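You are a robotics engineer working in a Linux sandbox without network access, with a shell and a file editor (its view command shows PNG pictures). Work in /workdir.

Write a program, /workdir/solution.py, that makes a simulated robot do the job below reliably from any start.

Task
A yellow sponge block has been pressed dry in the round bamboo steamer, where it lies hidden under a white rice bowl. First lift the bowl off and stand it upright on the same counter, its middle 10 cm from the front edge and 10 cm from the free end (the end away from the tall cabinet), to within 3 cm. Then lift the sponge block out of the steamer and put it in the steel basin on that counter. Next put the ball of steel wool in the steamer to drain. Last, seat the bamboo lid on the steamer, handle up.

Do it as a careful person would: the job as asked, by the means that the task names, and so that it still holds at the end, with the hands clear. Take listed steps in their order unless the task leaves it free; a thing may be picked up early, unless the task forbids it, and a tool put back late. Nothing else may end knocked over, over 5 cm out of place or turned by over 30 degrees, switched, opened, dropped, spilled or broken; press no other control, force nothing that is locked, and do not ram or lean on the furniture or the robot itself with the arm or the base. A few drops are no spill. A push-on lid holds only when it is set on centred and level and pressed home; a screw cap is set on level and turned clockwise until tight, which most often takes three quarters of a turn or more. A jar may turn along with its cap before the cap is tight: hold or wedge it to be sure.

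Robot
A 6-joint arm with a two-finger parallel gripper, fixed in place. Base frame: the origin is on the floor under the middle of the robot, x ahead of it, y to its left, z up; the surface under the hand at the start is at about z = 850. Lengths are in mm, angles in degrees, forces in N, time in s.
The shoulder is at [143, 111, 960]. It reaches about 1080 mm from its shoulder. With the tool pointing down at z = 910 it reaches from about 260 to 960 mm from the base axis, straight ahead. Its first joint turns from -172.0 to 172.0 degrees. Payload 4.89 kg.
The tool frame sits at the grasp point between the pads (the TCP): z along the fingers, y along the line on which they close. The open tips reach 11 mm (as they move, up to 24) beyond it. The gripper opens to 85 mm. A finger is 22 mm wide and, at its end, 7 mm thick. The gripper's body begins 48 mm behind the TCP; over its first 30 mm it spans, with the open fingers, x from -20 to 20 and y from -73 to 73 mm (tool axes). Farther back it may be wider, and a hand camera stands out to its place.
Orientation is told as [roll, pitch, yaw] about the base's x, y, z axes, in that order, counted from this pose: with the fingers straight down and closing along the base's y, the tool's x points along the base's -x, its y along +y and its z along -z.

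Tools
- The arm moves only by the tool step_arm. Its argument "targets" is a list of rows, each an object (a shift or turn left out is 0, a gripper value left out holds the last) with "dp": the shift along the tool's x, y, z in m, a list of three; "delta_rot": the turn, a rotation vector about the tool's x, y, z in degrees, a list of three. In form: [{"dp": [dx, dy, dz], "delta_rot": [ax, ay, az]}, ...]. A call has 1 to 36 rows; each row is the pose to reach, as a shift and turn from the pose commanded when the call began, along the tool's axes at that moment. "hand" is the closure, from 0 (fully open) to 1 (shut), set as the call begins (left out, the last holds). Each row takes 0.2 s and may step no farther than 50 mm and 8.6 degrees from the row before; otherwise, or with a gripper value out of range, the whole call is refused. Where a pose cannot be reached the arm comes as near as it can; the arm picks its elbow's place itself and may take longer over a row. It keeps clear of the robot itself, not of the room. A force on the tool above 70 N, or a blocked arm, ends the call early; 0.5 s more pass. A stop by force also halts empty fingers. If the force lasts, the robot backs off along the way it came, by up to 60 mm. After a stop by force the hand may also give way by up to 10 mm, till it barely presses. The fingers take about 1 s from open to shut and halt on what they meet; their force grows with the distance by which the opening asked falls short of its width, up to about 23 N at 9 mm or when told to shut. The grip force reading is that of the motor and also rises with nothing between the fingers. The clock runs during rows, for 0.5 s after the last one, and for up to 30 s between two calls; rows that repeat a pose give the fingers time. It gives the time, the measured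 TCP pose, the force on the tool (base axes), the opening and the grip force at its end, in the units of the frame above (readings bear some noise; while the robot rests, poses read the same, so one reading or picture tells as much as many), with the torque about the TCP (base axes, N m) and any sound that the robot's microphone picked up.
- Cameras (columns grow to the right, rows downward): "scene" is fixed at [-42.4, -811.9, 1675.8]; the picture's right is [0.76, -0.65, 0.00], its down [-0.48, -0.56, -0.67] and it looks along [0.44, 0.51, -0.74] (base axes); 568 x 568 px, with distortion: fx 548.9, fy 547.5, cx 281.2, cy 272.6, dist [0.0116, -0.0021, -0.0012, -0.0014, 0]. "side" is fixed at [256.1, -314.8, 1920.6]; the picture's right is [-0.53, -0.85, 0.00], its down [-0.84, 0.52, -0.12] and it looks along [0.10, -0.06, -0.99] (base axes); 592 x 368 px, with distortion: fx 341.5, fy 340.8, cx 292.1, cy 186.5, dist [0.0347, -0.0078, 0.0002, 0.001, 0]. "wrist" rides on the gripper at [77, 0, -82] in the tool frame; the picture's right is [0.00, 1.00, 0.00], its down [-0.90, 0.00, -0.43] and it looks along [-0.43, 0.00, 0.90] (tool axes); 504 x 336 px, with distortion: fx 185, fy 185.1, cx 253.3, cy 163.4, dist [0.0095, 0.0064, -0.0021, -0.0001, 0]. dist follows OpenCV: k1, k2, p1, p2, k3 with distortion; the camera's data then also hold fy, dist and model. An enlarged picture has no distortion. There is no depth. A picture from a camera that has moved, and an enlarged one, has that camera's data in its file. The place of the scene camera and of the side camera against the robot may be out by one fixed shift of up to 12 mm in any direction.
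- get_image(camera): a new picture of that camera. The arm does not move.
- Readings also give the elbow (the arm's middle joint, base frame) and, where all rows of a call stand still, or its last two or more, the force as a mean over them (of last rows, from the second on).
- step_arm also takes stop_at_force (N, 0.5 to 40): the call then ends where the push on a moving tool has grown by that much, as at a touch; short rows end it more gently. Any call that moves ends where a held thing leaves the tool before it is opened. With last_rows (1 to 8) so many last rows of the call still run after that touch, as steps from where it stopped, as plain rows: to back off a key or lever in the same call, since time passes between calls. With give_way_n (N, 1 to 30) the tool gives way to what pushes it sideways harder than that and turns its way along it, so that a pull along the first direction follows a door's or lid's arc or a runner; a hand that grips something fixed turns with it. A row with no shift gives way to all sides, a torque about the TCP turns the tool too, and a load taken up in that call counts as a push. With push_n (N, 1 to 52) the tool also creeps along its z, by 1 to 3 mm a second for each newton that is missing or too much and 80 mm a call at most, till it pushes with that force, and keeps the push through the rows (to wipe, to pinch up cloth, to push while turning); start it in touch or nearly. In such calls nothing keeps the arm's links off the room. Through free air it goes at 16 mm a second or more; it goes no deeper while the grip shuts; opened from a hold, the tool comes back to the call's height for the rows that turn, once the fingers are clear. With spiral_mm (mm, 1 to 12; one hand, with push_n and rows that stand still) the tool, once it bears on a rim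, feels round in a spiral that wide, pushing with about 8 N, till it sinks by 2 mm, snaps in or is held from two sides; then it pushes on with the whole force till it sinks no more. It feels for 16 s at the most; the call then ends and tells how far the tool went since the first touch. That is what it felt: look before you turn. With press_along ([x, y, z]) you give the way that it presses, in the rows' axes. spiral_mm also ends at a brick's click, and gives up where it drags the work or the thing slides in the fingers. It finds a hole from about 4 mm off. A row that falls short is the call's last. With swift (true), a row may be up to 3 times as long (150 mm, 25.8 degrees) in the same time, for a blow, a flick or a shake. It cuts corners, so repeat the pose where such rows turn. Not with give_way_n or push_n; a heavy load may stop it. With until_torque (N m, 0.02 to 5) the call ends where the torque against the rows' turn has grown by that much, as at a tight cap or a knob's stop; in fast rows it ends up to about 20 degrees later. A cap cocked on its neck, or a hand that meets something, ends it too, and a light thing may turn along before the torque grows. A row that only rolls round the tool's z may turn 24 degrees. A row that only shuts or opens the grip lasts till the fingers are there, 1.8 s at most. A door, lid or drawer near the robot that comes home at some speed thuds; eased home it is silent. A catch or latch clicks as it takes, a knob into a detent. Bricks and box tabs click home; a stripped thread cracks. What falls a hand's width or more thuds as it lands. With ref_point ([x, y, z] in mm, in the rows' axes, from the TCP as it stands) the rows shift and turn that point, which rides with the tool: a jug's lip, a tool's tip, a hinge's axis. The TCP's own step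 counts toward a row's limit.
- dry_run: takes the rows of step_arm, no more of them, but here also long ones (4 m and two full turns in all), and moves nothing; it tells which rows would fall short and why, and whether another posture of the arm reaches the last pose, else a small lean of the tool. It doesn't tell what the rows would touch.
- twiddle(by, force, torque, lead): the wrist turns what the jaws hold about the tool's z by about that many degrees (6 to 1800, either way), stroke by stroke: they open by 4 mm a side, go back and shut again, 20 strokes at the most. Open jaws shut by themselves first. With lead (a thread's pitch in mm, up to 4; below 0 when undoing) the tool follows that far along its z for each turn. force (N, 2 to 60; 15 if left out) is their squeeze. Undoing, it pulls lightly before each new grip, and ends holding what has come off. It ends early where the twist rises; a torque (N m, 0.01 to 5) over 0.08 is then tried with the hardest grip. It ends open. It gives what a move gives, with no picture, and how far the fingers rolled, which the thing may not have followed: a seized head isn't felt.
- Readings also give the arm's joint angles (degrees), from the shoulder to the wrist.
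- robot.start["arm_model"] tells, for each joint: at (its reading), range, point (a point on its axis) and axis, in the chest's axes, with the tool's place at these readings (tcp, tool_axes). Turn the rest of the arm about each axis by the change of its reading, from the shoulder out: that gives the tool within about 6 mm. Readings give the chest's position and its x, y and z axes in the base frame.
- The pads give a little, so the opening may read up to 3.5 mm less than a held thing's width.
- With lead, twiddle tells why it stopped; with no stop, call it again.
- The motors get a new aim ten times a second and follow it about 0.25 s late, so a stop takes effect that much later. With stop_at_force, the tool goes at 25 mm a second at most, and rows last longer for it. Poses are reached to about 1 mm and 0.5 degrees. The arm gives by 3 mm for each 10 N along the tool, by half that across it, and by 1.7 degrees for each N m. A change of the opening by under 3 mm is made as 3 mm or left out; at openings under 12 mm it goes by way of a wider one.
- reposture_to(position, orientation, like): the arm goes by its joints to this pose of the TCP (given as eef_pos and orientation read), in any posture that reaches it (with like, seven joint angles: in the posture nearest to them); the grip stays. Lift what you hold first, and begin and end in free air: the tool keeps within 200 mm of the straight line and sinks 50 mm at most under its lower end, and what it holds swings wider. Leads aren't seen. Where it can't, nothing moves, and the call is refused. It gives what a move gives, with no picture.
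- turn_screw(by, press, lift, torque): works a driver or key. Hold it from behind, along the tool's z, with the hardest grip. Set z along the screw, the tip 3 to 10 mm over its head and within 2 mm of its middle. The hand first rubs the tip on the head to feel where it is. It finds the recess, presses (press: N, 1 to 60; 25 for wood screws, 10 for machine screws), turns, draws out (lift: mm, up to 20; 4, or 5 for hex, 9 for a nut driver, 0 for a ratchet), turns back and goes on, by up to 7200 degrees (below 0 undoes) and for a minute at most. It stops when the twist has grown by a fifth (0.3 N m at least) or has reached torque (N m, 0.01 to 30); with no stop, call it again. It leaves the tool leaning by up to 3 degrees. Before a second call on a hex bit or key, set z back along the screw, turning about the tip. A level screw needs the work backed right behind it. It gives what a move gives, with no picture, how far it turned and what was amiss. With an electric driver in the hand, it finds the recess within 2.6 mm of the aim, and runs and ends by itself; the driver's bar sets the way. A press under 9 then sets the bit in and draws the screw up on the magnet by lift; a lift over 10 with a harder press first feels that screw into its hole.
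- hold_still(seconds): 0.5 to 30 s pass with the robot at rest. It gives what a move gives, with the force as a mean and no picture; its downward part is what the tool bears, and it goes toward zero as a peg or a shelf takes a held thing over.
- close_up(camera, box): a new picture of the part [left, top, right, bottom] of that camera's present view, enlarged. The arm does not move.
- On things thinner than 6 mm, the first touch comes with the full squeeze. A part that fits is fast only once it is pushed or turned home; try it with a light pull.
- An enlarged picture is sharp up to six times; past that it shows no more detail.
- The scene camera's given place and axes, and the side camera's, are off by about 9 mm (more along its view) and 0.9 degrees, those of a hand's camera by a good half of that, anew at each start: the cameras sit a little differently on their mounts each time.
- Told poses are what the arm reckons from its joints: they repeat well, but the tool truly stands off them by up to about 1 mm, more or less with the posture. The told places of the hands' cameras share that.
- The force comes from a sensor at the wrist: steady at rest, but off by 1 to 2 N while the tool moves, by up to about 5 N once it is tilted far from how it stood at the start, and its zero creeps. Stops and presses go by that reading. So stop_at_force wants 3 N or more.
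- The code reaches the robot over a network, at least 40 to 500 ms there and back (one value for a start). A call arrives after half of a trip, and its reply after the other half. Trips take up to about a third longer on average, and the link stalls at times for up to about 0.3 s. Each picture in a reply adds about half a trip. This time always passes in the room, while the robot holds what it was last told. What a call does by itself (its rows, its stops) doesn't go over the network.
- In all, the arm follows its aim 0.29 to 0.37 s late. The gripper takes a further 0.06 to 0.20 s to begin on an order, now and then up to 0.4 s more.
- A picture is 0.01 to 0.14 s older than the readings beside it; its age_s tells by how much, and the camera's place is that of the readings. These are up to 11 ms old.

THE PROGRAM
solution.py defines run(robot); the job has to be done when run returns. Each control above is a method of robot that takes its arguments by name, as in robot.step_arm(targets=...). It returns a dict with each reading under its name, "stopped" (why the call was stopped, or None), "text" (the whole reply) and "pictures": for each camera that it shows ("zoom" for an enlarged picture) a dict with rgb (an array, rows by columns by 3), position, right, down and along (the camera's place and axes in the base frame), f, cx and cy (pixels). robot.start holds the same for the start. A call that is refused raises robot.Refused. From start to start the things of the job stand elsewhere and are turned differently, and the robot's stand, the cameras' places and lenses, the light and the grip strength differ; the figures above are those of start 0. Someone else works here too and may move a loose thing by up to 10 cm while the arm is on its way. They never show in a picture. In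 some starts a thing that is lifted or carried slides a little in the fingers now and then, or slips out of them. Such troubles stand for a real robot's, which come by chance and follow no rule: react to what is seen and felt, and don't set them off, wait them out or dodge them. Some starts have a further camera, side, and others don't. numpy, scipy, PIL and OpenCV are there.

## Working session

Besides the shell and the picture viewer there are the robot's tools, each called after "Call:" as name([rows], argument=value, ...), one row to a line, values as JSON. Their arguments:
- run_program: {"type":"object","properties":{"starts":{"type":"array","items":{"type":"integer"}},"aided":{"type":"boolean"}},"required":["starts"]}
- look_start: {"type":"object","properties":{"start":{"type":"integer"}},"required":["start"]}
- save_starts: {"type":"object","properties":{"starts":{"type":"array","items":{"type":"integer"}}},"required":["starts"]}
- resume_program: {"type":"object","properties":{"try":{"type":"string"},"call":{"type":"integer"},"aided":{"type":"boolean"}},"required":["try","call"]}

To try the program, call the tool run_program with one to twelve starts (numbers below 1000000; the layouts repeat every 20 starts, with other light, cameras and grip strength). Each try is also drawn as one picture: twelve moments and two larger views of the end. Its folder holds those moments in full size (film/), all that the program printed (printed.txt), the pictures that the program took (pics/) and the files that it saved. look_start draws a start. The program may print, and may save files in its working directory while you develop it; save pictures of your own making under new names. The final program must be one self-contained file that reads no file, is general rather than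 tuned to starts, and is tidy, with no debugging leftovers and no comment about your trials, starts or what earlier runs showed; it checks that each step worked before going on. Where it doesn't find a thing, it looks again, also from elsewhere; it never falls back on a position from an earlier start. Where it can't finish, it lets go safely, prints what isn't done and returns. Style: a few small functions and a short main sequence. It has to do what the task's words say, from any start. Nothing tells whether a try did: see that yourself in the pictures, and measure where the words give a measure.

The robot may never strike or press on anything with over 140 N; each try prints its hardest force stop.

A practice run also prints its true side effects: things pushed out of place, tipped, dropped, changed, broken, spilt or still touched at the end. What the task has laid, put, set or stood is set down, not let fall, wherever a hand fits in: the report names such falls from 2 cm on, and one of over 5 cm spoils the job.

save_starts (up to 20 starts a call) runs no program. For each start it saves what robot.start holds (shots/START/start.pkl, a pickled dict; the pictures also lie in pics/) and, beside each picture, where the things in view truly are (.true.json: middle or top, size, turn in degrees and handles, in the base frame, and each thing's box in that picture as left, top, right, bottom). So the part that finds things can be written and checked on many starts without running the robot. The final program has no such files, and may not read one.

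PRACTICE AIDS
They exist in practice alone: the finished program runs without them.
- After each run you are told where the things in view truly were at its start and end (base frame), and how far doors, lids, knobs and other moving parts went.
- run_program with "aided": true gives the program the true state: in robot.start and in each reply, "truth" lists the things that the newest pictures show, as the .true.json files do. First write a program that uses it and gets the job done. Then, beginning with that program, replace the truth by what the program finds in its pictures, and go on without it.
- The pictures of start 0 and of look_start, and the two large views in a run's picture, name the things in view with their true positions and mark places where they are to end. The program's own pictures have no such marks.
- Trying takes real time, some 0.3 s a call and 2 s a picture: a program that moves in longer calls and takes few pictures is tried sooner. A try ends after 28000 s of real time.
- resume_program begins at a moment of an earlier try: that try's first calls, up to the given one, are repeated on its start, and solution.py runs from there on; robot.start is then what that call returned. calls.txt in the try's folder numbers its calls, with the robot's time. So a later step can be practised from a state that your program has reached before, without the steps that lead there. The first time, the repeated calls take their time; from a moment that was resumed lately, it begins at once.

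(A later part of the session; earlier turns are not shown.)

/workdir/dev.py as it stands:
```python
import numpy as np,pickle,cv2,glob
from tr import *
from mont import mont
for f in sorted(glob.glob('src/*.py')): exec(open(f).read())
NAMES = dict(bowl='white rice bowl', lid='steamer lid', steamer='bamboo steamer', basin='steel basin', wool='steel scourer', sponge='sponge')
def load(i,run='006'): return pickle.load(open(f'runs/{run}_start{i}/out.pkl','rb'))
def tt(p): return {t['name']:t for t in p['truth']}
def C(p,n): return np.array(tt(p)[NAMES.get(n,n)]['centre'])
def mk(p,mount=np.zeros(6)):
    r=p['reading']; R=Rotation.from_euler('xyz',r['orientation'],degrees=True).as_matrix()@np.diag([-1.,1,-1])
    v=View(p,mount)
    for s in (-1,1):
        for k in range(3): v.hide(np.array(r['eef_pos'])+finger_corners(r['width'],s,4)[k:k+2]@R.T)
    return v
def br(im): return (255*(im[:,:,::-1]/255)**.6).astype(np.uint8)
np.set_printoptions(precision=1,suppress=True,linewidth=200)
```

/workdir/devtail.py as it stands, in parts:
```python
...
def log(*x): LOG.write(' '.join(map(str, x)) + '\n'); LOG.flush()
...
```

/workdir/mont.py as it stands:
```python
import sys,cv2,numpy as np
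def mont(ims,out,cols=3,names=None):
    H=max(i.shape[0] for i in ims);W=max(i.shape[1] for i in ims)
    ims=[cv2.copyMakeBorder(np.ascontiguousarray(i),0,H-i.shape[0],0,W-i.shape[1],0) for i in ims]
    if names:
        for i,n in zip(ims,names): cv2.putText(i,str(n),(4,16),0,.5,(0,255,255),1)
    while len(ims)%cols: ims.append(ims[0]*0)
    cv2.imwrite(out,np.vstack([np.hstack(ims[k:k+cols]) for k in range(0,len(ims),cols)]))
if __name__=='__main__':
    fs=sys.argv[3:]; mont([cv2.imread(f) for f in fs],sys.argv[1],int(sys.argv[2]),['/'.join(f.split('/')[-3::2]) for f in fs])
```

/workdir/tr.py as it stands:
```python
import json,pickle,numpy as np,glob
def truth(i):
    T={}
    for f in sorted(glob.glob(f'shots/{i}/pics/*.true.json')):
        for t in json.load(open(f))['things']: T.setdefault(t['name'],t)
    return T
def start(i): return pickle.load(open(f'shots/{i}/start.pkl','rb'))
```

Call:
run_program(starts=[34,35,36,37,38,39,40,41,42,43,44,45], aided=true)

```text
start 34: the program ran to its end; ended at 194 s after 96 calls; force stops 0; side effects: none; picture: runs/010_start34/film.png
truly, at the start (base frame, mm): white rice bowl middle [451.0, -380.0, 924.0], turned 135.0 degrees; top of the drawer unit top [476.0, -542.0, 850.0], turned 135.0 degrees; sponge middle [451.0, -380.0, 882.0]; steel basin middle [430.0, -628.0, 877.0], turned 135.0 degrees; steel scourer middle [606.0, -784.0, 865.0]; bamboo steamer middle [451.0, -380.0, 886.0], turned 135.0 degrees; steamer lid middle [713.0, -600.0, 876.0], turned 43.0 degrees
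truly, at the end (base frame, mm): white rice bowl middle [255.0, -484.0, 877.0], turned 135.0 degrees; top of the drawer unit top [476.0, -542.0, 850.0], turned 135.0 degrees; sponge middle [430.0, -628.0, 871.0]; steel basin middle [430.0, -628.0, 877.0], turned 135.0 degrees; steel scourer middle [442.0, -372.0, 881.0]; bamboo steamer middle [451.0, -380.0, 886.0], turned 135.0 degrees; steamer lid middle [451.0, -382.0, 939.0], turned 44.0 degrees; kettle switch middle [676.0, -192.0, 888.0], turned to 0.0 degrees (shut 0.0, open 14.0); top drawer unit drawer middle [425.0, -489.0, 741.0], slid to 0.0 (shut 0.0, open 495.0); kettle lid middle [781.0, -223.0, 1065.0], turned to -0.0 degrees (shut 0.0, open 82.0); kettle middle [761.0, -243.0, 964.0], turned -135.0 degrees; kettle base middle [783.0, -221.0, 861.0], turned -135.0 degrees
truly, parts that move: kettle lid turns from 0 (shut) to 82 (open) degrees: -0 at the start, -0 to -0 on the way, -0 at the end; kettle switch turns from 0 (shut) to 14 (open) degrees: 0 at the start, 0 to 0 on the way, 0 at the end; top drawer unit drawer slides from 0 (shut) to 495 (open) mm: 0 at the start, 0 to 0 on the way, 0 at the end; second drawer unit drawer slides from 0 (shut) to 495 (open) mm: 0 at the start, 0 to 0 on the way, 0 at the end; third drawer unit drawer slides from 0 (shut) to 495 (open) mm: 0 at the start, 0 to 0 on the way, 0 at the end
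All four steps are done.

start 35: the program ran to its end; ended at 205 s after 101 calls; force stops 0; side effects: none; picture: runs/010_start35/film.png
truly, at the start (base frame, mm): white rice bowl middle [452.0, -269.0, 924.0], turned 135.0 degrees; top of the drawer unit top [476.0, -472.0, 850.0], turned 135.0 degrees; sponge middle [452.0, -269.0, 882.0]; steel basin middle [412.0, -543.0, 877.0], turned 134.0 degrees; steel scourer middle [495.0, -735.0, 865.0]; bamboo steamer middle [452.0, -269.0, 886.0], turned 135.0 degrees; steamer lid middle [667.0, -472.0, 876.0], turned 128.0 degrees; kettle lid middle [781.0, -153.0, 1065.0], turned to -0.0 degrees (shut 0.0, open 82.0); kettle switch middle [676.0, -121.0, 888.0], turned to 0.0 degrees (shut 0.0, open 14.0); kettle middle [761.0, -172.0, 964.0], turned -135.0 degrees
truly, at the end (base frame, mm): white rice bowl middle [256.0, -410.0, 877.0], turned 136.0 degrees; top of the drawer unit top [476.0, -472.0, 850.0], turned 135.0 degrees; sponge middle [411.0, -544.0, 872.0]; steel basin middle [412.0, -543.0, 877.0], turned 134.0 degrees; steel scourer middle [453.0, -272.0, 881.0]; bamboo steamer middle [452.0, -269.0, 886.0], turned 135.0 degrees; steamer lid middle [452.0, -269.0, 939.0], turned 130.0 degrees; kettle switch middle [676.0, -121.0, 888.0], turned to 0.0 degrees (shut 0.0, open 14.0); kettle lid middle [781.0, -153.0, 1065.0], turned to -0.0 degrees (shut 0.0, open 82.0); kettle middle [761.0, -172.0, 964.0], turned -135.0 degrees; top drawer unit drawer middle [425.0, -418.0, 741.0], slid to 0.0 (shut 0.0, open 495.0); kettle base middle [783.0, -150.0, 861.0], turned -135.0 degrees
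truly, parts that move: kettle lid turns from 0 (shut) to 82 (open) degrees: -0 at the start, -0 to -0 on the way, -0 at the end; kettle switch turns from 0 (shut) to 14 (open) degrees: 0 at the start, 0 to 0 on the way, 0 at the end; top drawer unit drawer slides from 0 (shut) to 495 (open) mm: 0 at the start, 0 to 0 on the way, 0 at the end; second drawer unit drawer slides from 0 (shut) to 495 (open) mm: 0 at the start, 0 to 0 on the way, 0 at the end
All four steps are done.

start 36: the program ran to its end; ended at 176 s after 97 calls; force stops 0; side effects: none; picture: runs/010_start36/film.png
truly, at the start (base frame, mm): white rice bowl middle [459.0, -388.0, 924.0], turned 135.0 degrees; top of the drawer unit top [476.0, -542.0, 850.0], turned 135.0 degrees; sponge middle [459.0, -388.0, 882.0]; steel basin middle [402.0, -641.0, 877.0], turned -147.0 degrees; steel scourer middle [576.0, -764.0, 865.0]; bamboo steamer middle [459.0, -388.0, 886.0], turned 135.0 degrees; steamer lid middle [685.0, -614.0, 876.0], turned 135.0 degrees; kettle lid middle [781.0, -223.0, 1065.0], turned to -0.0 degrees (shut 0.0, open 82.0); kettle switch middle [676.0, -192.0, 888.0], turned to 0.0 degrees (shut 0.0, open 14.0)
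truly, at the end (base frame, mm): white rice bowl middle [270.0, -474.0, 877.0], turned 138.0 degrees; top of the drawer unit top [476.0, -542.0, 850.0], turned 135.0 degrees; sponge middle [402.0, -641.0, 870.0]; steel basin middle [402.0, -641.0, 877.0], turned -147.0 degrees; steel scourer middle [455.0, -386.0, 881.0]; bamboo steamer middle [459.0, -388.0, 886.0], turned 135.0 degrees; steamer lid middle [459.0, -388.0, 939.0], turned 136.0 degrees; kettle switch middle [676.0, -192.0, 888.0], turned to 0.0 degrees (shut 0.0, open 14.0); top drawer unit drawer middle [425.0, -489.0, 741.0], slid to 0.0 (shut 0.0, open 495.0); kettle lid middle [781.0, -223.0, 1065.0], turned to -0.0 degrees (shut 0.0, open 82.0); kettle middle [761.0, -243.0, 964.0], turned -135.0 degrees; kettle base middle [783.0, -221.0, 861.0], turned -135.0 degrees
truly, parts that move: kettle lid turns from 0 (shut) to 82 (open) degrees: -0 at the start, -0 to -0 on the way, -0 at the end; kettle switch turns from 0 (shut) to 14 (open) degrees: 0 at the start, 0 to 0 on the way, 0 at the end; top drawer unit drawer slides from 0 (shut) to 495 (open) mm: 0 at the start, 0 to 0 on the way, 0 at the end; second drawer unit drawer slides from 0 (shut) to 495 (open) mm: 0 at the start, 0 to 0 on the way, 0 at the end; third drawer unit drawer slides from 0 (shut) to 495 (open) mm: 0 at the start, 0 to 0 on the way, 0 at the end
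All four steps are done.

start 37: the program ran to its end; ended at 201 s after 106 calls; force stops 0; side effects: none; picture: runs/010_start37/film.png
truly, at the start (base frame, mm): white rice bowl middle [409.0, -338.0, 924.0], turned 135.0 degrees; top of the drawer unit top [441.0, -507.0, 850.0], turned 135.0 degrees; sponge middle [409.0, -338.0, 882.0]; steel basin middle [354.0, -602.0, 877.0], turned 20.0 degrees; steel scourer middle [541.0, -749.0, 865.0]; bamboo steamer middle [409.0, -338.0, 886.0], turned 135.0 degrees; steamer lid middle [635.0, -564.0, 876.0], turned 135.0 degrees; top drawer unit drawer middle [390.0, -453.0, 741.0], slid to 0.0 (shut 0.0, open 495.0)
truly, at the end (base frame, mm): white rice bowl middle [221.0, -442.0, 877.0], turned 136.0 degrees; top of the drawer unit top [441.0, -507.0, 850.0], turned 135.0 degrees; sponge middle [353.0, -603.0, 871.0]; steel basin middle [354.0, -602.0, 877.0], turned 20.0 degrees; steel scourer middle [399.0, -328.0, 881.0]; bamboo steamer middle [409.0, -338.0, 886.0], turned 135.0 degrees; steamer lid middle [408.0, -338.0, 939.0], turned 134.0 degrees; kettle switch middle [641.0, -156.0, 888.0], turned to 0.0 degrees (shut 0.0, open 14.0); top drawer unit drawer middle [390.0, -453.0, 741.0], slid to 0.0 (shut 0.0, open 495.0); kettle lid middle [746.0, -188.0, 1065.0], turned to -0.0 degrees (shut 0.0, open 82.0); kettle middle [726.0, -208.0, 964.0], turned -135.0 degrees; kettle base middle [748.0, -185.0, 861.0], turned -135.0 degrees
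truly, parts that move: top drawer unit drawer slides from 0 (shut) to 495 (open) mm: 0 at the start, 0 to 0 on the way, 0 at the end; kettle lid turns from 0 (shut) to 82 (open) degrees: -0 at the start, -0 to -0 on the way, -0 at the end; kettle switch turns from 0 (shut) to 14 (open) degrees: 0 at the start, 0 to 0 on the way, 0 at the end; second drawer unit drawer slides from 0 (shut) to 495 (open) mm: 0 at the start, 0 to 0 on the way, 0 at the end; third drawer unit drawer slides from 0 (shut) to 495 (open) mm: 0 at the start, 0 to 0 on the way, 0 at the end
Trouble with the bowl: it has been moved.
All four steps are done.

start 38: the program ran to its end; ended at 217 s after 108 calls; force stops 0; side effects: none; picture: runs/010_start38/film.png
truly, at the start (base frame, mm): white rice bowl middle [368.0, -297.0, 924.0], turned 135.0 degrees; top of the drawer unit top [441.0, -507.0, 850.0], turned 135.0 degrees; sponge middle [368.0, -297.0, 882.0]; steel basin middle [346.0, -544.0, 877.0], turned 135.0 degrees; steel scourer middle [476.0, -775.0, 865.0]; bamboo steamer middle [368.0, -297.0, 886.0], turned 135.0 degrees; steamer lid middle [638.0, -570.0, 876.0], turned -118.0 degrees
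truly, at the end (base frame, mm): white rice bowl middle [219.0, -441.0, 877.0], turned 141.0 degrees; top of the drawer unit top [441.0, -507.0, 850.0], turned 135.0 degrees; sponge middle [347.0, -545.0, 872.0]; steel basin middle [346.0, -544.0, 877.0], turned 135.0 degrees; steel scourer middle [367.0, -296.0, 881.0]; bamboo steamer middle [368.0, -297.0, 886.0], turned 135.0 degrees; steamer lid middle [368.0, -297.0, 939.0], turned -118.0 degrees; kettle switch middle [641.0, -156.0, 888.0], turned to 0.0 degrees (shut 0.0, open 14.0); top drawer unit drawer middle [390.0, -453.0, 741.0], slid to 0.0 (shut 0.0, open 495.0); kettle lid middle [746.0, -188.0, 1065.0], turned to -0.0 degrees (shut 0.0, open 82.0); kettle middle [726.0, -208.0, 964.0], turned -135.0 degrees; kettle base middle [748.0, -185.0, 861.0], turned -135.0 degrees
truly, parts that move: kettle switch turns from 0 (shut) to 14 (open) degrees: 0 at the start, 0 to 0 on the way, 0 at the end; top drawer unit drawer slides from 0 (shut) to 495 (open) mm: 0 at the start, 0 to 0 on the way, 0 at the end; kettle lid turns from 0 (shut) to 82 (open) degrees: -0 at the start, -0 to -0 on the way, -0 at the end; second drawer unit drawer slides from 0 (shut) to 495 (open) mm: 0 at the start, 0 to 0 on the way, 0 at the end; third drawer unit drawer slides from 0 (shut) to 495 (open) mm: 0 at the start, 0 to 0 on the way, 0 at the end
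Trouble with the wool: it has been moved.
All four steps are done.

start 39: the program ran to its end; ended at 246 s after 114 calls; force stops 0; side effects: none; picture: runs/010_start39/film.png
truly, at the start (base frame, mm): white rice bowl middle [378.0, -378.0, 924.0], turned 135.0 degrees; top of the drawer unit top [441.0, -578.0, 850.0], turned 135.0 degrees; sponge middle [378.0, -378.0, 882.0]; steel basin middle [339.0, -660.0, 877.0], turned 68.0 degrees; steel scourer middle [689.0, -709.0, 865.0]; bamboo steamer middle [378.0, -378.0, 886.0], turned 135.0 degrees; steamer lid middle [553.0, -537.0, 876.0], turned -54.0 degrees; kettle lid middle [746.0, -259.0, 1065.0], turned to -0.0 degrees (shut 0.0, open 82.0); kettle switch middle [641.0, -227.0, 888.0], turned to 0.0 degrees (shut 0.0, open 14.0); kettle middle [726.0, -278.0, 964.0], turned -135.0 degrees
truly, at the end (base frame, mm): white rice bowl middle [223.0, -515.0, 877.0], turned 136.0 degrees; top of the drawer unit top [441.0, -578.0, 850.0], turned 135.0 degrees; sponge middle [340.0, -661.0, 871.0]; steel basin middle [340.0, -661.0, 877.0], turned 68.0 degrees; steel scourer middle [369.0, -366.0, 881.0]; bamboo steamer middle [378.0, -378.0, 886.0], turned 135.0 degrees; steamer lid middle [378.0, -378.0, 939.0], turned -52.0 degrees; kettle switch middle [641.0, -227.0, 888.0], turned to 0.0 degrees (shut 0.0, open 14.0); top drawer unit drawer middle [390.0, -524.0, 741.0], slid to 0.0 (shut 0.0, open 495.0); kettle lid middle [746.0, -259.0, 1065.0], turned to -0.0 degrees (shut 0.0, open 82.0); kettle middle [726.0, -278.0, 964.0], turned -135.0 degrees; kettle base middle [748.0, -256.0, 861.0], turned -135.0 degrees
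truly, parts that move: kettle lid turns from 0 (shut) to 82 (open) degrees: -0 at the start, -0 to -0 on the way, -0 at the end; kettle switch turns from 0 (shut) to 14 (open) degrees: 0 at the start, 0 to 0 on the way, 0 at the end; top drawer unit drawer slides from 0 (shut) to 495 (open) mm: 0 at the start, 0 to 0 on the way, 0 at the end; second drawer unit drawer slides from 0 (shut) to 495 (open) mm: 0 at the start, 0 to 0 on the way, 0 at the end; third drawer unit drawer slides from 0 (shut) to 495 (open) mm: 0 at the start, 0 to 0 on the way, 0 at the end
All four steps are done.

start 40: the program ran to its end; ended at 219 s after 108 calls; force stops 0; side effects: none; picture: runs/010_start40/film.png
truly, at the start (base frame, mm): white rice bowl middle [370.0, -281.0, 924.0], turned 135.0 degrees; top of the drawer unit top [441.0, -436.0, 850.0], turned 135.0 degrees; sponge middle [370.0, -281.0, 882.0]; steel basin middle [349.0, -528.0, 877.0], turned 135.0 degrees; steel scourer middle [495.0, -723.0, 865.0]; bamboo steamer middle [370.0, -281.0, 886.0], turned 135.0 degrees; steamer lid middle [612.0, -456.0, 876.0], turned 13.0 degrees
truly, at the end (base frame, mm): white rice bowl middle [221.0, -374.0, 877.0], turned 135.0 degrees; top of the drawer unit top [441.0, -436.0, 850.0], turned 135.0 degrees; sponge middle [349.0, -528.0, 871.0]; steel basin middle [349.0, -528.0, 877.0], turned 135.0 degrees; steel scourer middle [495.0, -723.0, 865.0]; bamboo steamer middle [370.0, -281.0, 886.0], turned 135.0 degrees; steamer lid middle [612.0, -456.0, 876.0], turned 13.0 degrees; top drawer unit drawer middle [390.0, -383.0, 741.0], slid to 0.0 (shut 0.0, open 495.0)
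truly, parts that move: top drawer unit drawer slides from 0 (shut) to 495 (open) mm: 0 at the start, 0 to 0 on the way, 0 at the end; kettle switch turns from 0 (shut) to 14 (open) degrees: 0 at the start, 0 to 0 on the way, 0 at the end; kettle lid turns from 0 (shut) to 82 (open) degrees: -0 at the start, -0 to -0 on the way, -0 at the end; second drawer unit drawer slides from 0 (shut) to 495 (open) mm: 0 at the start, 0 to 0 on the way, 0 at the end; third drawer unit drawer slides from 0 (shut) to 495 (open) mm: 0 at the start, 0 to 0 on the way, 0 at the end
Trouble with the wool: it has been moved.
Trouble with the wool: it has been moved.
Trouble with the wool: it has been moved.
Trouble with the wool: it has been moved.
Trouble with the wool: it has been moved.
Stopped: the wool could not be put in its place. Not done: wool, lid.

start 41: the program ran to its end; ended at 233 s after 109 calls; force stops 0; side effects: none; picture: runs/010_start41/film.png
truly, at the start (base frame, mm): white rice bowl middle [342.0, -379.0, 924.0], turned 135.0 degrees; top of the drawer unit top [405.0, -542.0, 850.0], turned 135.0 degrees; sponge middle [342.0, -379.0, 882.0]; steel basin middle [321.0, -626.0, 877.0], turned 135.0 degrees; steel scourer middle [427.0, -728.0, 865.0]; bamboo steamer middle [342.0, -379.0, 886.0], turned 135.0 degrees; steamer lid middle [593.0, -577.0, 876.0], turned -53.0 degrees
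truly, at the end (base frame, mm): white rice bowl middle [186.0, -483.0, 877.0], turned 135.0 degrees; top of the drawer unit top [405.0, -542.0, 850.0], turned 135.0 degrees; sponge middle [321.0, -626.0, 872.0]; steel basin middle [321.0, -627.0, 877.0], turned 135.0 degrees; steel scourer middle [342.0, -380.0, 881.0]; bamboo steamer middle [342.0, -379.0, 886.0], turned 135.0 degrees; steamer lid middle [342.0, -381.0, 939.0], turned -52.0 degrees; top drawer unit drawer middle [354.0, -489.0, 741.0], slid to 0.0 (shut 0.0, open 495.0); kettle switch middle [605.0, -192.0, 888.0], turned to 0.0 degrees (shut 0.0, open 14.0); kettle lid middle [711.0, -223.0, 1065.0], turned to -0.0 degrees (shut 0.0, open 82.0); kettle middle [691.0, -243.0, 964.0], turned -135.0 degrees
truly, parts that move: top drawer unit drawer slides from 0 (shut) to 495 (open) mm: 0 at the start, 0 to 0 on the way, 0 at the end; kettle switch turns from 0 (shut) to 14 (open) degrees: 0 at the start, 0 to 0 on the way, 0 at the end; kettle lid turns from 0 (shut) to 82 (open) degrees: -0 at the start, -0 to -0 on the way, -0 at the end; second drawer unit drawer slides from 0 (shut) to 495 (open) mm: 0 at the start, 0 to 0 on the way, 0 at the end
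Trouble with the lid: stopped in row 8: the held thing left the tool; the commanded pose is now the measured one.
All four steps are done.

start 42: the program ran to its end; ended at 207 s after 95 calls; force stops 0; side effects: none; picture: runs/010_start42/film.png
truly, at the start (base frame, mm): white rice bowl middle [381.0, -340.0, 924.0], turned 135.0 degrees; top of the drawer unit top [405.0, -542.0, 850.0], turned 135.0 degrees; sponge middle [381.0, -340.0, 882.0]; steel basin middle [330.0, -614.0, 877.0], turned 41.0 degrees; steel scourer middle [424.0, -739.0, 865.0]; bamboo steamer middle [381.0, -340.0, 886.0], turned 135.0 degrees; steamer lid middle [607.0, -566.0, 876.0], turned 135.0 degrees
truly, at the end (base frame, mm): white rice bowl middle [186.0, -480.0, 877.0], turned 137.0 degrees; top of the drawer unit top [405.0, -542.0, 850.0], turned 135.0 degrees; sponge middle [330.0, -615.0, 871.0]; steel basin middle [330.0, -614.0, 877.0], turned 41.0 degrees; steel scourer middle [379.0, -340.0, 881.0]; bamboo steamer middle [381.0, -340.0, 886.0], turned 135.0 degrees; steamer lid middle [381.0, -340.0, 939.0], turned 136.0 degrees; kettle switch middle [605.0, -192.0, 888.0], turned to 0.0 degrees (shut 0.0, open 14.0); kettle lid middle [711.0, -223.0, 1065.0], turned to -0.0 degrees (shut 0.0, open 82.0); kettle middle [691.0, -243.0, 964.0], turned -135.0 degrees; top drawer unit drawer middle [354.0, -489.0, 741.0], slid to 0.0 (shut 0.0, open 495.0); kettle base middle [713.0, -221.0, 861.0], turned -135.0 degrees
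truly, parts that move: kettle lid turns from 0 (shut) to 82 (open) degrees: -0 at the start, -0 to -0 on the way, -0 at the end; kettle switch turns from 0 (shut) to 14 (open) degrees: 0 at the start, 0 to 0 on the way, 0 at the end; top drawer unit drawer slides from 0 (shut) to 495 (open) mm: 0 at the start, 0 to 0 on the way, 0 at the end; second drawer unit drawer slides from 0 (shut) to 495 (open) mm: 0 at the start, 0 to 0 on the way, 0 at the end
All four steps are done.

start 43: the program ran to its end; ended at 220 s after 95 calls; force stops 0; side effects: none; picture: runs/010_start43/film.png
truly, at the start (base frame, mm): white rice bowl middle [381.0, -381.0, 924.0], turned 135.0 degrees; top of the drawer unit top [405.0, -542.0, 850.0], turned 135.0 degrees; sponge middle [381.0, -381.0, 882.0]; steel basin middle [332.0, -631.0, 877.0], turned -42.0 degrees; steel scourer middle [469.0, -738.0, 865.0]; bamboo steamer middle [381.0, -381.0, 886.0], turned 135.0 degrees; steamer lid middle [560.0, -542.0, 876.0], turned 36.0 degrees
truly, at the end (base frame, mm): white rice bowl middle [198.0, -474.0, 877.0], turned 135.0 degrees; top of the drawer unit top [405.0, -542.0, 850.0], turned 135.0 degrees; sponge middle [333.0, -630.0, 871.0]; steel basin middle [332.0, -631.0, 877.0], turned -42.0 degrees; steel scourer middle [382.0, -383.0, 881.0]; bamboo steamer middle [381.0, -381.0, 886.0], turned 135.0 degrees; steamer lid middle [382.0, -381.0, 939.0], turned 36.0 degrees; kettle switch middle [605.0, -192.0, 888.0], turned to 0.0 degrees (shut 0.0, open 14.0); top drawer unit drawer middle [354.0, -489.0, 741.0], slid to 0.0 (shut 0.0, open 495.0); kettle lid middle [711.0, -223.0, 1065.0], turned to -0.0 degrees (shut 0.0, open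 82.0); kettle middle [691.0, -243.0, 964.0], turned -135.0 degrees; kettle base middle [713.0, -221.0, 861.0], turned -135.0 degrees
truly, parts that move: kettle lid turns from 0 (shut) to 82 (open) degrees: -0 at the start, -0 to -0 on the way, -0 at the end; kettle switch turns from 0 (shut) to 14 (open) degrees: 0 at the start, 0 to 0 on the way, 0 at the end; top drawer unit drawer slides from 0 (shut) to 495 (open) mm: 0 at the start, 0 to 0 on the way, 0 at the end; second drawer unit drawer slides from 0 (shut) to 495 (open) mm: 0 at the start, 0 to 0 on the way, 0 at the end; third drawer unit drawer slides from 0 (shut) to 495 (open) mm: 0 at the start, 0 to 0 on the way, 0 at the end
All four steps are done.

start 44: the program ran to its end; ended at 291 s after 141 calls; force stops 0; side effects: none; picture: runs/010_start44/film.png
truly, at the start (base frame, mm): white rice bowl middle [370.0, -351.0, 924.0], turned 135.0 degrees; top of the drawer unit top [441.0, -507.0, 850.0], turned 135.0 degrees; sponge middle [370.0, -351.0, 882.0]; steel basin middle [406.0, -622.0, 877.0], turned -137.0 degrees; steel scourer middle [554.0, -745.0, 865.0]; bamboo steamer middle [370.0, -351.0, 886.0], turned 135.0 degrees; steamer lid middle [617.0, -521.0, 876.0], turned -130.0 degrees
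truly, at the end (base frame, mm): white rice bowl middle [219.0, -447.0, 877.0], turned 135.0 degrees; top of the drawer unit top [441.0, -507.0, 850.0], turned 135.0 degrees; sponge middle [406.0, -622.0, 871.0]; steel basin middle [406.0, -622.0, 877.0], turned -137.0 degrees; steel scourer middle [554.0, -745.0, 865.0]; bamboo steamer middle [370.0, -351.0, 886.0], turned 135.0 degrees; steamer lid middle [617.0, -521.0, 876.0], turned -130.0 degrees; top drawer unit drawer middle [390.0, -453.0, 741.0], slid to 0.0 (shut 0.0, open 495.0); kettle base cord middle [853.0, -422.0, 906.0]
truly, parts that move: top drawer unit drawer slides from 0 (shut) to 495 (open) mm: 0 at the start, 0 to 0 on the way, 0 at the end; kettle switch turns from 0 (shut) to 14 (open) degrees: 0 at the start, 0 to 0 on the way, 0 at the end; kettle lid turns from 0 (shut) to 82 (open) degrees: -0 at the start, -0 to -0 on the way, -0 at the end; second drawer unit drawer slides from 0 (shut) to 495 (open) mm: 0 at the start, 0 to 0 on the way, 0 at the end; third drawer unit drawer slides from 0 (shut) to 495 (open) mm: 0 at the start, 0 to 0 on the way, 0 at the end
Trouble with the bowl: it has been moved.
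Trouble with the bowl: it has been moved.
Trouble with the bowl: it has been moved.
Trouble with the wool: it has been moved.
Trouble with the wool: it has been moved.
Trouble with the wool: it has been moved.
Trouble with the wool: it has been moved.
Trouble with the wool: it has been moved.
Stopped: the wool could not be put in its place. Not done: wool, lid.

start 45: the program ran to its end; ended at 202 s after 95 calls; force stops 0; side effects: none; picture: runs/010_start45/film.png
truly, at the start (base frame, mm): white rice bowl middle [390.0, -319.0, 924.0], turned 135.0 degrees; top of the drawer unit top [405.0, -472.0, 850.0], turned 135.0 degrees; sponge middle [390.0, -319.0, 882.0]; steel basin middle [365.0, -597.0, 877.0], turned 57.0 degrees; steel scourer middle [520.0, -704.0, 865.0]; bamboo steamer middle [390.0, -319.0, 886.0], turned 135.0 degrees; steamer lid middle [596.0, -499.0, 876.0], turned 138.0 degrees; kettle lid middle [711.0, -153.0, 1065.0], turned to -0.0 degrees (shut 0.0, open 82.0); kettle middle [691.0, -172.0, 964.0], turned -135.0 degrees; kettle switch middle [605.0, -121.0, 888.0], turned to 0.0 degrees (shut 0.0, open 14.0); kettle base plug middle [840.0, -458.0, 1100.0], turned -135.0 degrees; kettle base middle [713.0, -150.0, 861.0], turned -135.0 degrees
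truly, at the end (base frame, mm): white rice bowl middle [187.0, -410.0, 877.0], turned 135.0 degrees; top of the drawer unit top [405.0, -472.0, 850.0], turned 135.0 degrees; sponge middle [364.0, -597.0, 870.0]; steel basin middle [365.0, -597.0, 877.0], turned 57.0 degrees; steel scourer middle [378.0, -308.0, 881.0]; bamboo steamer middle [390.0, -319.0, 886.0], turned 135.0 degrees; steamer lid middle [390.0, -320.0, 939.0], turned 138.0 degrees; kettle switch middle [605.0, -121.0, 888.0], turned to 0.0 degrees (shut 0.0, open 14.0); top drawer unit drawer middle [354.0, -418.0, 741.0], slid to 0.0 (shut 0.0, open 495.0); kettle lid middle [711.0, -153.0, 1065.0], turned to -0.0 degrees (shut 0.0, open 82.0); kettle middle [691.0, -172.0, 964.0], turned -135.0 degrees; kettle base middle [713.0, -150.0, 861.0], turned -135.0 degrees
truly, parts that move: kettle lid turns from 0 (shut) to 82 (open) degrees: -0 at the start, -0 to -0 on the way, -0 at the end; kettle switch turns from 0 (shut) to 14 (open) degrees: 0 at the start, 0 to 0 on the way, 0 at the end; top drawer unit drawer slides from 0 (shut) to 495 (open) mm: 0 at the start, 0 to 0 on the way, 0 at the end; second drawer unit drawer slides from 0 (shut) to 495 (open) mm: 0 at the start, 0 to 0 on the way, 0 at the end; third drawer unit drawer slides from 0 (shut) to 495 (open) mm: 0 at the start, 0 to 0 on the way, 0 at the end
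All four steps are done.
```

```bash
cd /workdir && cat > lg.sh <<'EOF'
#!/bin/bash
# lg.sh run 'sed-range' [n]
sed 's/np.float64//;s/array//;s/stop_at_force/saf/;s/ tilt None yaw None//' runs/$1/log.txt | cut -c1-${W:-170} | sed -n "$2" | head -${3:-40}
EOF
chmod +x lg.sh; for n in bowl sponge wool lid; do echo == $n; grep -h -A1 "PIC.*pick$" runs/010*/log.txt | grep "sight $n" | sed 's/.*err//; s/true.*//; s/ *sight.*None.*/None/' | tr '\n' ' '; echo; done; ./lg.sh 010_start41 '/grasp lid/,$p' 32; ./lg.sh 010_start39 '/grasp lid/,$p' 45 | grep -v "^[0-9]* PIC"
```

```text
== bowl
 [-0.2 -0.2]   [-1.9  0.4]   [-9.9 -3.6]   [-9.6 -6.2]   [-7.5 -4.9]   [-1.9  0.3]   [-1.6  0.6]   [0.  0.5]   [-0.9 -0.8]   [-2.3  0.4]   [-6.3 -2.8]   [-10.3  -5.9]   [-10.5  -6. ]   [-10.7  -6.3]   [-5.2 -3.3]   [-1.4  0.2]  
== sponge
None None  [-2.6  2.3]  None None None None  [-1.4  0.8]   [-2.5  2.1]   [-2.1  2.3]   [-2.7  1.2]   [-2.9  2.1]  
== wool
 [-0.2  1.7]   [ 0.3 -0.8]   [-0.5  1.6]   [-4.4  2.2]   [ 5.7 -8.4]   [ 6.  -7.6]   [-5.2  1.7]   [ 12.9 -15.9]   [ 12.5 -15.2]   [ 12.8 -15.2]   [ 12.7 -15.9]   [ 13.9 -16.3]   [ 2.  -0.8]   [ 0.5 -4.2]   [ 1.8 -2.1]   [  7.1 -24.6]   [  6.7 -24.2]   [  7. -25.]   [  6.5 -22.8]   [  6.8 -24.9]   [-1.3  2.4]  
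== lid
 [0.9 1.7]   [-1.1  1.3]   [-0.5  0.5]   [-0.6 -0.5]   [0.1 0.6]   [-0.3 -0.9]   [-0.1 -0.7]   [ 0.2 -0.6]   [-1.1  0.1]   [0.2 1.1]   [-0.   0.8]  
    grasp lid [ 593.2 -578.2  915.9] lean 0 yaw -54 clear 75
78 t170 step 3 {'hand': 0.55} [592.5, -576.5, 1069.8] [0.0, -0.1, -53.7] F [0.7, -0.3, -0.4] [0.07, 0.09, -0.01] w 37.6 0.0 j7 -3.4  
79 t171 step 4  [592.4, -578.1, 985.7] [0.0, 0.0, -54.1] F [0.6, -1.4, 0.8] [0.2, 0.06, 0.01] w 37.6 0.1 j7 -3.1  
80 PIC 28 wrist seat_lid/pick/close_in
    sight lid 120 [ 592.7 -577.9  880.2] t0.0 a128 err [-0.3 -0.9] true [593.0, -577.0, 876.0] tilt 0 yaw -53.0
81 t178 step 25 {'saf': 4} [592.6, -578.6, 916.2] [0.0, 0.0, -54.1] F [0.8, -1.1, 0.0] [0.17, 0.1, 0.0] w 37.6 0.0 j7 -3.0  
82 PIC 29 wrist seat_lid/pick
    sight lid 110 [ 592.9 -577.7  880.6] t0.0 a128 err [-0.1 -0.7] true [593.0, -577.0, 876.0] tilt 0 yaw -53.0
83 t181 step 4 {'hand': 1.0} [592.6, -578.6, 916.2] [0.0, 0.0, -54.1] F [0.8, -1.0, -0.1] [0.16, 0.08, 0.03] w 8.0 30.2 j7 -3.1  
84 t184 step 8  [592.7, -578.3, 1011.5] [0.0, 0.0, -54.1] F [0.2, 0.0, -0.4] [0.0, 0.02, 0.0] w 0.0 24.2 j7 -3.0 stopped in row 8: the held thing left the tool; th 
PRINT Trouble with the lid: stopped in row 8: the held thing left the tool; the commanded pose is now the measured one.
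85 t185 hold 0 {'seconds': 0.5} [592.7, -578.3, 1011.4] [0.0, 0.0, -54.1] F [-0.1, -0.1, -0.4] [0.01, -0.01, -0.01] w 0.0 24.3 j7 -3.0  
86 t187 step 4 {'hand': 0.55} [592.7, -578.3, 1011.4] [0.0, 0.0, -54.1] F [-0.1, -0.1, -0.3] [0.02, -0.03, -0.01] w 38.0 0.1 j7 -3.0  
87 t189 step 6  [592.6, -578.0, 1081.6] [0.0, 0.0, -54.1] F [0.8, -0.2, -0.1] [0.03, 0.09, 0.0] w 38.0 0.1 j7 -3.0  
88 t193 step 12  [342.1, -380.1, 1069.9] [0.0, 0.1, -45.2] F [1.0, -0.4, 0.4] [0.06, 0.13, -0.01] w 38.0 0.0 j7 -24.7  
89 PIC 30 wrist seat_lid/locate
    sight steamer 130 [ 342.5 -380.1  919.8] t0.0 a0 err [ 0.5 -1.1] true [342.0, -379.0, 886.0] tilt 0 yaw 135.0
90 t197 step 12  [593.0, -577.1, 1070.9] [0.0, 0.1, -45.2] F [0.1, -0.1, -0.1] [0.0, 0.01, 0.01] w 38.0 0.0 j7 -11.9  
91 PIC 31 wrist seat_lid/pick/close_in/locate
    sight lid 130 [ 587.3 -577.3  879.8] t0.0 a128 err [ 0.3 -1.3] true [587.0, -576.0, 876.0] tilt 0 yaw -53.0
    grasp lid [ 587.3 -577.3  915.8] lean 0 yaw -52 clear 80
92 t199 step 3 {'hand': 0.55} [593.4, -577.9, 1070.8] [0.0, 0.0, -51.9] F [-0.5, -1.0, 0.8] [0.14, -0.09, -0.01] w 38.0 0.1 j7 -5.2  
93 t201 step 4  [587.1, -577.5, 985.8] [0.0, 0.0, -51.9] F [1.0, -0.5, 0.6] [0.07, 0.14, 0.01] w 38.0 0.0 j7 -5.6  
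94 PIC 32 wrist seat_lid/pick/close_in
    sight lid 120 [ 587.  -577.   880.2] t0.0 a128 err [ 0. -1.] true [587.0, -576.0, 876.0] tilt 0 yaw -53.0
95 t208 step 25 {'saf': 4} [587.2, -577.3, 916.0] [0.0, 0.0, -51.9] F [0.0, -0.9, 0.6] [0.14, -0.01, 0.03] w 38.0 0.0 j7 -5.6  
96 PIC 33 wrist seat_lid/pick
    sight lid 110 [ 587.2 -576.6  880.4] t0.0 a130 err [ 0.2 -0.6] true [587.0, -576.0, 876.0] tilt 0 yaw -53.0
97 t210 step 4 {'hand': 1.0} [587.2, -577.3, 916.0] [0.0, 0.0, -51.9] F [0.1, -0.2, 0.6] [0.06, 0.01, 0.04] w 8.0 29.8 j7 -5.6  
98 t213 step 8  [587.4, -576.8, 1011.8] [0.0, 0.0, -51.9] F [0.6, -0.2, -1.5] [0.03, 0.09, 0.01] w 8.0 29.8 j7 -5.6  
99 t218 step 17  [343.2, -380.4, 1010.3] [0.1, -0.2, -51.9] F [-0.2, -0.6, -1.2] [0.09, -0.05, 0.01] w 8.0 29.7 j7 -17.9  
100 PIC 34 wrist seat_lid/in_hand/in_hand
    grasp lid [ 552.9 -537.7  915.7] lean 0 yaw -52 clear 59
97 t212 step 3 {'hand': 0.55} [551.9, -537.5, 1071.5] [-0.1, 0.2, -51.8] F [-0.5, 0.5, 0.2] [-0.07, -0.07, -0.01] w 37.7 0.1 j7 -6.2  
98 t214 step 4  [553.2, -538.0, 985.4] [0.3, -0.1, -51.8] F [-0.4, -0.3, 0.8] [0.04, -0.06, 0.01] w 37.7 0.0 j7 -6.3  
    sight lid 120 [ 552.9 -537.6  879.9] t0.0 a126 err [-0.1 -0.6] true [553.0, -537.0, 876.0] tilt 0 yaw -54.0
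100 t221 step 25 {'saf': 4} [553.4, -537.4, 915.8] [0.3, -0.1, -51.8] F [-0.2, -0.5, 1.1] [0.06, -0.05, 0.01] w 37.7 0.0 j7 -6.3  
    sight lid 110 [ 552.7 -537.9  880.8] t0.0 a126 err [-0.3 -0.9] true [553.0, -537.0, 876.0] tilt 0 yaw -54.0
102 t224 step 4 {'hand': 1.0} [553.3, -537.4, 915.9] [0.3, -0.1, -52.0] F [0.0, -0.3, 1.1] [0.01, 0.02, 0.0] w 7.9 25.0 j7 -6.2  
103 t226 step 8  [553.5, -537.3, 1011.8] [0.3, -0.1, -51.9] F [-0.3, -0.5, -1.1] [0.06, -0.04, 0.0] w 7.9 24.6 j7 -6.2  
104 t230 step 13  [378.3, -377.1, 1012.4] [0.2, -0.1, -52.0] F [0.2, -0.2, -0.8] [0.03, 0.02, 0.01] w 7.9 24.7 j7 -13.8  
    in_hand lid  [ 1.1  1.  35.3] tilt 1.0 err [-0.5  1.4] true [379.0, -377.0, 973.0] tilt 0 yaw -52.0
106 t232 step 3  [378.2, -377.9, 1012.0] [0.3, -0.1, -52.0] F [0.2, -0.7, -0.9] [0.1, 0.03, 0.01] w 7.9 24.9 j7 -13.8  
    in_hand lid  [ 0.9  0.6 35.2] tilt 0.9 err [-0.7  1.2] true [379.0, -378.0, 972.0] tilt 0 yaw -52.0
108 t235 step 5 {'saf': 4} [377.6, -378.5, 992.2] [0.3, -0.1, -52.0] F [-1.1, 0.1, -0.3] [-0.02, -0.15, 0.01] w 7.9 24.3 j7 -13.9  
109 t237 step 3 {'saf': 4} [377.5, -378.4, 988.3] [0.3, -0.1, -52.0] F [0.2, -0.4, -0.7] [0.05, 0.03, 0.02] w 7.9 24.8 j7 -13.9  
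110 t239 step 7 {'saf': 4} [377.8, -378.7, 978.8] [0.2, -0.2, -52.0] F [0.0, -1.1, 1.0] [0.11, 0.0, 0.03] w 7.9 25.1 j7 -13.9 stopped in row 6: the force on the tool chan
111 t241 step 4 {'hand': 0.55} [377.8, -378.7, 978.8] [0.2, -0.2, -52.0] F [-0.1, 0.0, 0.6] [-0.01, -0.02, 0.03] w 38.4 0.1 j7 -13.9  
112 t244 step 6  [377.2, -379.0, 1048.8] [0.2, -0.2, -52.0] F [0.2, -0.4, 0.2] [0.04, 0.03, -0.01] w 38.4 0.0 j7 -14.0  
113 t245 step 3  [377.6, -376.9, 1069.7] [-0.1, 0.2, -44.7] F [0.2, -0.3, -0.5] [0.04, 0.03, -0.01] w 38.4 0.0 j7 -20.9  
    sight steamer 110 None 
    sight lid 130 [ 378.3 -378.2  942.8] t0.0 a128 err [ 0.3 -0.2] true [378.0, -378.0, 939.0] tilt 0 yaw -52.0
PRINT All four steps are done.
```

```bash
cd /workdir && cat > sh.py <<'EOF'
import sys
from dev import *
ims=[];names=[]
for a in sys.argv[2:]:
    r,ks=a.split(':'); o=pickle.load(open(f'runs/{r}/out.pkl','rb'))
    for k in ks.split(','):
        ims.append(cv2.resize(br(o['pics'][int(k)]['rgb']),(420,280),interpolation=cv2.INTER_AREA)); names.append(r[4:]+':'+k)
mont(ims,'pics/a.png',int(sys.argv[1]),names)
EOF
grep "PIC.*pick$" runs/010_start4[04]/log.txt | head -12; python sh.py 3 010_start44:9,12 010_start40:22 010_start41:30,31,32
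```

```text
runs/010_start40/log.txt:20 PIC 9 wrist stand_bowl/pick
runs/010_start40/log.txt:40 PIC 15 wrist lay_in/pick
runs/010_start40/log.txt:61 PIC 22 wrist lay_in/pick
runs/010_start40/log.txt:72 PIC 25 wrist lay_in/pick
runs/010_start40/log.txt:83 PIC 28 wrist lay_in/pick
runs/010_start40/log.txt:94 PIC 31 wrist lay_in/pick
runs/010_start40/log.txt:105 PIC 34 wrist lay_in/pick
runs/010_start44/log.txt:20 PIC 9 wrist stand_bowl/pick
runs/010_start44/log.txt:31 PIC 12 wrist stand_bowl/pick
runs/010_start44/log.txt:42 PIC 15 wrist stand_bowl/pick
runs/010_start44/log.txt:53 PIC 18 wrist stand_bowl/pick
runs/010_start44/log.txt:73 PIC 24 wrist lay_in/pick
```

View /workdir/pics/a.png

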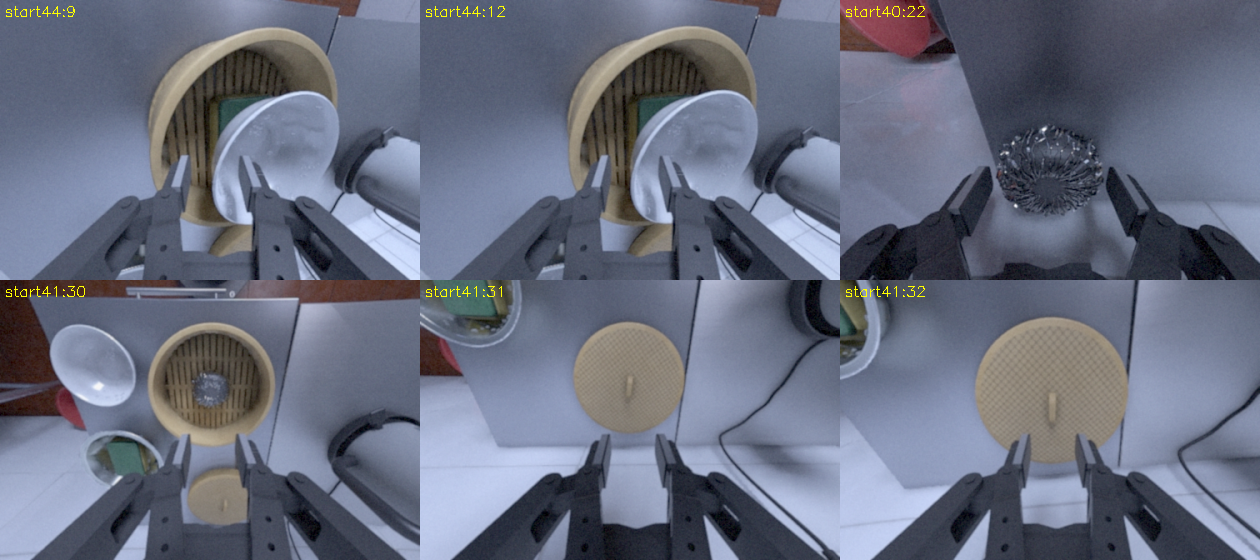

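```bash
cd /workdir && for s in 35 39; do echo == $s; W=150 ./lg.sh 010_start$s '/PIC\|sight/p' 200 | grep -B1 -A3 "None\|search" | head -42; done; grep -h "in_hand bowl" runs/010*/log.txt | cut -c1-100; grep -H "thud\|click\|crack" runs/0{08,09,10}*/log.txt | cut -c1-30,150-
```

```text
== 35
17 PIC 8 wrist survey
19 PIC 9 wrist search
    sight lid 380 [ 665.5 -469.6  877.7] t0.0 a132 err [-1.5  2.4] true [667.0, -472.0, 876.0] tilt 0 yaw 128.0
    sight basin 380 [ 409.7 -545.   903. ] t0.0 a0 err [-2.3 -2. ] true [412.0, -543.0, 877.0] tilt 0 yaw 134.0
21 PIC 10 wrist stand_bowl/pick/close_in/locate
--
46 PIC 18 wrist lay_in/pick
    sight sponge 110 None 
50 PIC 19 wrist lay_in
    sight basin 130 [ 409.7 -545.   903. ] t0.0 a0 err [-2.3 -2. ] true [412.0, -543.0, 877.0] tilt 0 yaw 134.0
56 PIC 20 wrist lay_in/locate
--
    sight basin 130 [ 407.7 -543.   903. ] t0.0 a0 err [-4.3 -0. ] true [412.0, -543.0, 877.0] tilt 0 yaw 134.0
60 PIC 22 wrist lay_in/pick/close_in/locate/search
    sight wool 380 [ 493.5 -725.9  850. ] t0.0 a0 err [-1.5  9.1] true [495.0, -735.0, 865.0]
62 PIC 23 wrist lay_in/pick/close_in/locate
    sight basin 110 None 
    sight wool 130 [ 490.7 -733.5  850. ] t0.0 a0 err [-4.3  1.5] true [495.0, -735.0, 865.0]
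65 PIC 24 wrist lay_in/pick/close_in
    sight wool 120 [ 491.6 -733.7  850. ] t0.0 a0 err [-3.4  1.3] true [495.0, -735.0, 865.0]
--
101 PIC 35 wrist seat_lid/locate
    sight steamer 110 None 
    sight lid 130 [ 450.8 -267.8  942.7] t0.0 a130 err [-1.2  1.2] true [452.0, -269.0, 939.0] tilt 0 yaw 130.0
== 39
30 PIC 15 wrist survey
32 PIC 16 wrist search
    sight lid 380 [ 553.8 -537.1  879.7] t0.0 a128 err [ 0.8 -0.1] true [553.0, -537.0, 876.0] tilt 0 yaw -54.0
    sight basin 380 [ 341.6 -662.9  903. ] t0.0 a0 err [ 2.6 -2.9] true [339.0, -660.0, 877.0] tilt 0 yaw 68.0
34 PIC 17 wrist stand_bowl/pick/close_in/locate
--
    sight steamer 110 [ 377.5 -376.5  920.3] t0.0 a0 err [-0.5  1.5] true [378.0, -378.0, 886.0] tilt 0 yaw 135.0
    sight basin 110 None 
    sight bowl 130 [ 223.  -514.7  902.1] t0.0 a0 err [0.  0.3] true [223.0, -515.0, 877.0] tilt 0 yaw 136.0
54 PIC 23 wrist lay_in/pick/close_in/locate
    sight steamer 110 [ 378.2 -377.2  919.3] t0.0 a0 err [0.2 0.8] true [378.0, -378.0, 886.0] tilt 0 yaw 135.0
--
59 PIC 25 wrist lay_in/pick
    sight sponge 110 None 
63 PIC 26 wrist lay_in
    sight basin 130 [ 339.6 -662.9  903. ] t0.0 a0 err [ 0.6 -2.9] true [339.0, -660.0, 877.0] tilt 0 yaw 68.0
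69 PIC 27 wrist lay_in/locate
--
    sight basin 130 [ 339.6 -662.9  903. ] t0.0 a0 err [-0.4 -1.9] true [340.0, -661.0, 877.0] tilt 0 yaw 68.0
73 PIC 29 wrist lay_in/pick/close_in/locate/search
    sight wool 380 [ 689.4 -710.3  850. ] t0.0 a0 err [ 0.4 -1.3] true [689.0, -709.0, 865.0]
75 PIC 30 wrist lay_in/pick/close_in/locate
    sight lid 110 [ 552.2 -537.5  878.9] t0.0 a128 err [-0.8 -0.5] true [553.0, -537.0, 876.0] tilt 0 yaw -54.0
--
114 PIC 42 wrist seat_lid/locate
    sight steamer 110 None 
    sight lid 130 [ 378.3 -378.2  942.8] t0.0 a128 err [ 0.3 -0.2] true [378.0, -378.0, 939.0] tilt 0 yaw -52.0
    in_hand bowl  [-0.4 55.5 18.7] tilt 0.7 err [0.2 0.2] true [256.0, -483.0, 978.0] tilt 0 yaw 136
    in_hand bowl  [-0.3 55.7 18.6] tilt 0.9 err [0.3 0.5] true [256.0, -483.0, 977.0] tilt 1 yaw 136
    in_hand bowl  [ 1.5 55.1 19.3] tilt 1.1 err [-1.1  1.9] true [256.0, -409.0, 975.0] tilt 1 yaw 1
    in_hand bowl  [ 1.4 55.  19.1] tilt 1.1 err [-1.2  1.5] true [256.0, -410.0, 977.0] tilt 1 yaw 1
    in_hand bowl  [ 1.1 54.5 20.4] tilt 2.3 err [-2.   1.4] true [258.0, -478.0, 974.0] tilt 2 yaw 1
    in_hand bowl  [ 4.7 44.   9.2] tilt 3.0 err [-12.4  -6.8] true [256.0, -478.0, 975.0] tilt 1 yaw
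    in_hand bowl  [ 0.2 53.8 18. ] tilt 0.8 err [-1.  -0.5] true [221.0, -444.0, 976.0] tilt 0 yaw 1
    in_hand bowl  [ 0.1 53.9 19. ] tilt 1.0 err [-0.6 -0. ] true [221.0, -442.0, 976.0] tilt 0 yaw 1
    in_hand bowl  [ 2.3 44.8  8.7] tilt 2.0 err [-11.2  -6.9] true [219.0, -441.0, 975.0] tilt 0 yaw
    in_hand bowl  [ 1.1 54.8 20.1] tilt 3.7 err [-1.3  2.1] true [230.0, -433.0, 975.0] tilt 3 yaw 1
    in_hand bowl  [ 1.3 55.6 18. ] tilt 1.9 err [-1.5  1.2] true [224.0, -515.0, 977.0] tilt 1 yaw 1
    in_hand bowl  [ 1.1 55.3 17.7] tilt 0.2 err [-0.6  0.6] true [223.0, -516.0, 977.0] tilt 1 yaw 1
    in_hand bowl  [-0.4 55.3 19.1] tilt 0.6 err [1.4 0.8] true [221.0, -375.0, 976.0] tilt 0 yaw 135
    in_hand bowl  [-0.3 55.2 18.7] tilt 0.9 err [1.3 0.6] true [220.0, -375.0, 977.0] tilt 0 yaw 135
    in_hand bowl  [ 0.2 55.3 20.8] tilt 0.6 err [-0.3 -0.3] true [187.0, -482.0, 975.0] tilt 1 yaw 1
    in_hand bowl  [ 0.4 55.1 20.9] tilt 1.0 err [-0.9  0.6] true [185.0, -483.0, 974.0] tilt 0 yaw 1
    in_hand bowl  [ 1.7 54.  18.7] tilt 1.5 err [-2.9  0.8] true [185.0, -480.0, 975.0] tilt 1 yaw 1
    in_hand bowl  [ 1.5 53.8 19.2] tilt 1.6 err [-2.   0.6] true [186.0, -481.0, 975.0] tilt 1 yaw 1
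    in_hand bowl  [ 3.7 45.2  8.5] tilt 2.0 err [-11.9  -6.1] true [186.0, -480.0, 977.0] tilt 0 yaw
    in_hand bowl  [ 4.  44.3  7.1] tilt 0.2 err [-12.8  -5.7] true [198.0, -474.0, 976.0] tilt 2 yaw
    in_hand bowl  [ 0.9 54.7 18.7] tilt 1.5 err [-0.8  0.7] true [219.0, -445.0, 976.0] tilt 1 yaw 1
    in_hand bowl  [ 0.3 54.9 19.5] tilt 1.1 err [-0.3  0.1] true [220.0, -445.0, 976.0] tilt 1 yaw 1
    in_hand bowl  [ 1.  54.3 17.1] tilt 0.8 err [-1.3 -0.1] true [187.0, -409.0, 978.0] tilt 0 yaw 1
    in_hand bowl  [ 1.  54.5 17.5] tilt 0.9 err [-1.   0.1] true [187.0, -409.0, 978.0] tilt 0 yaw 1
```

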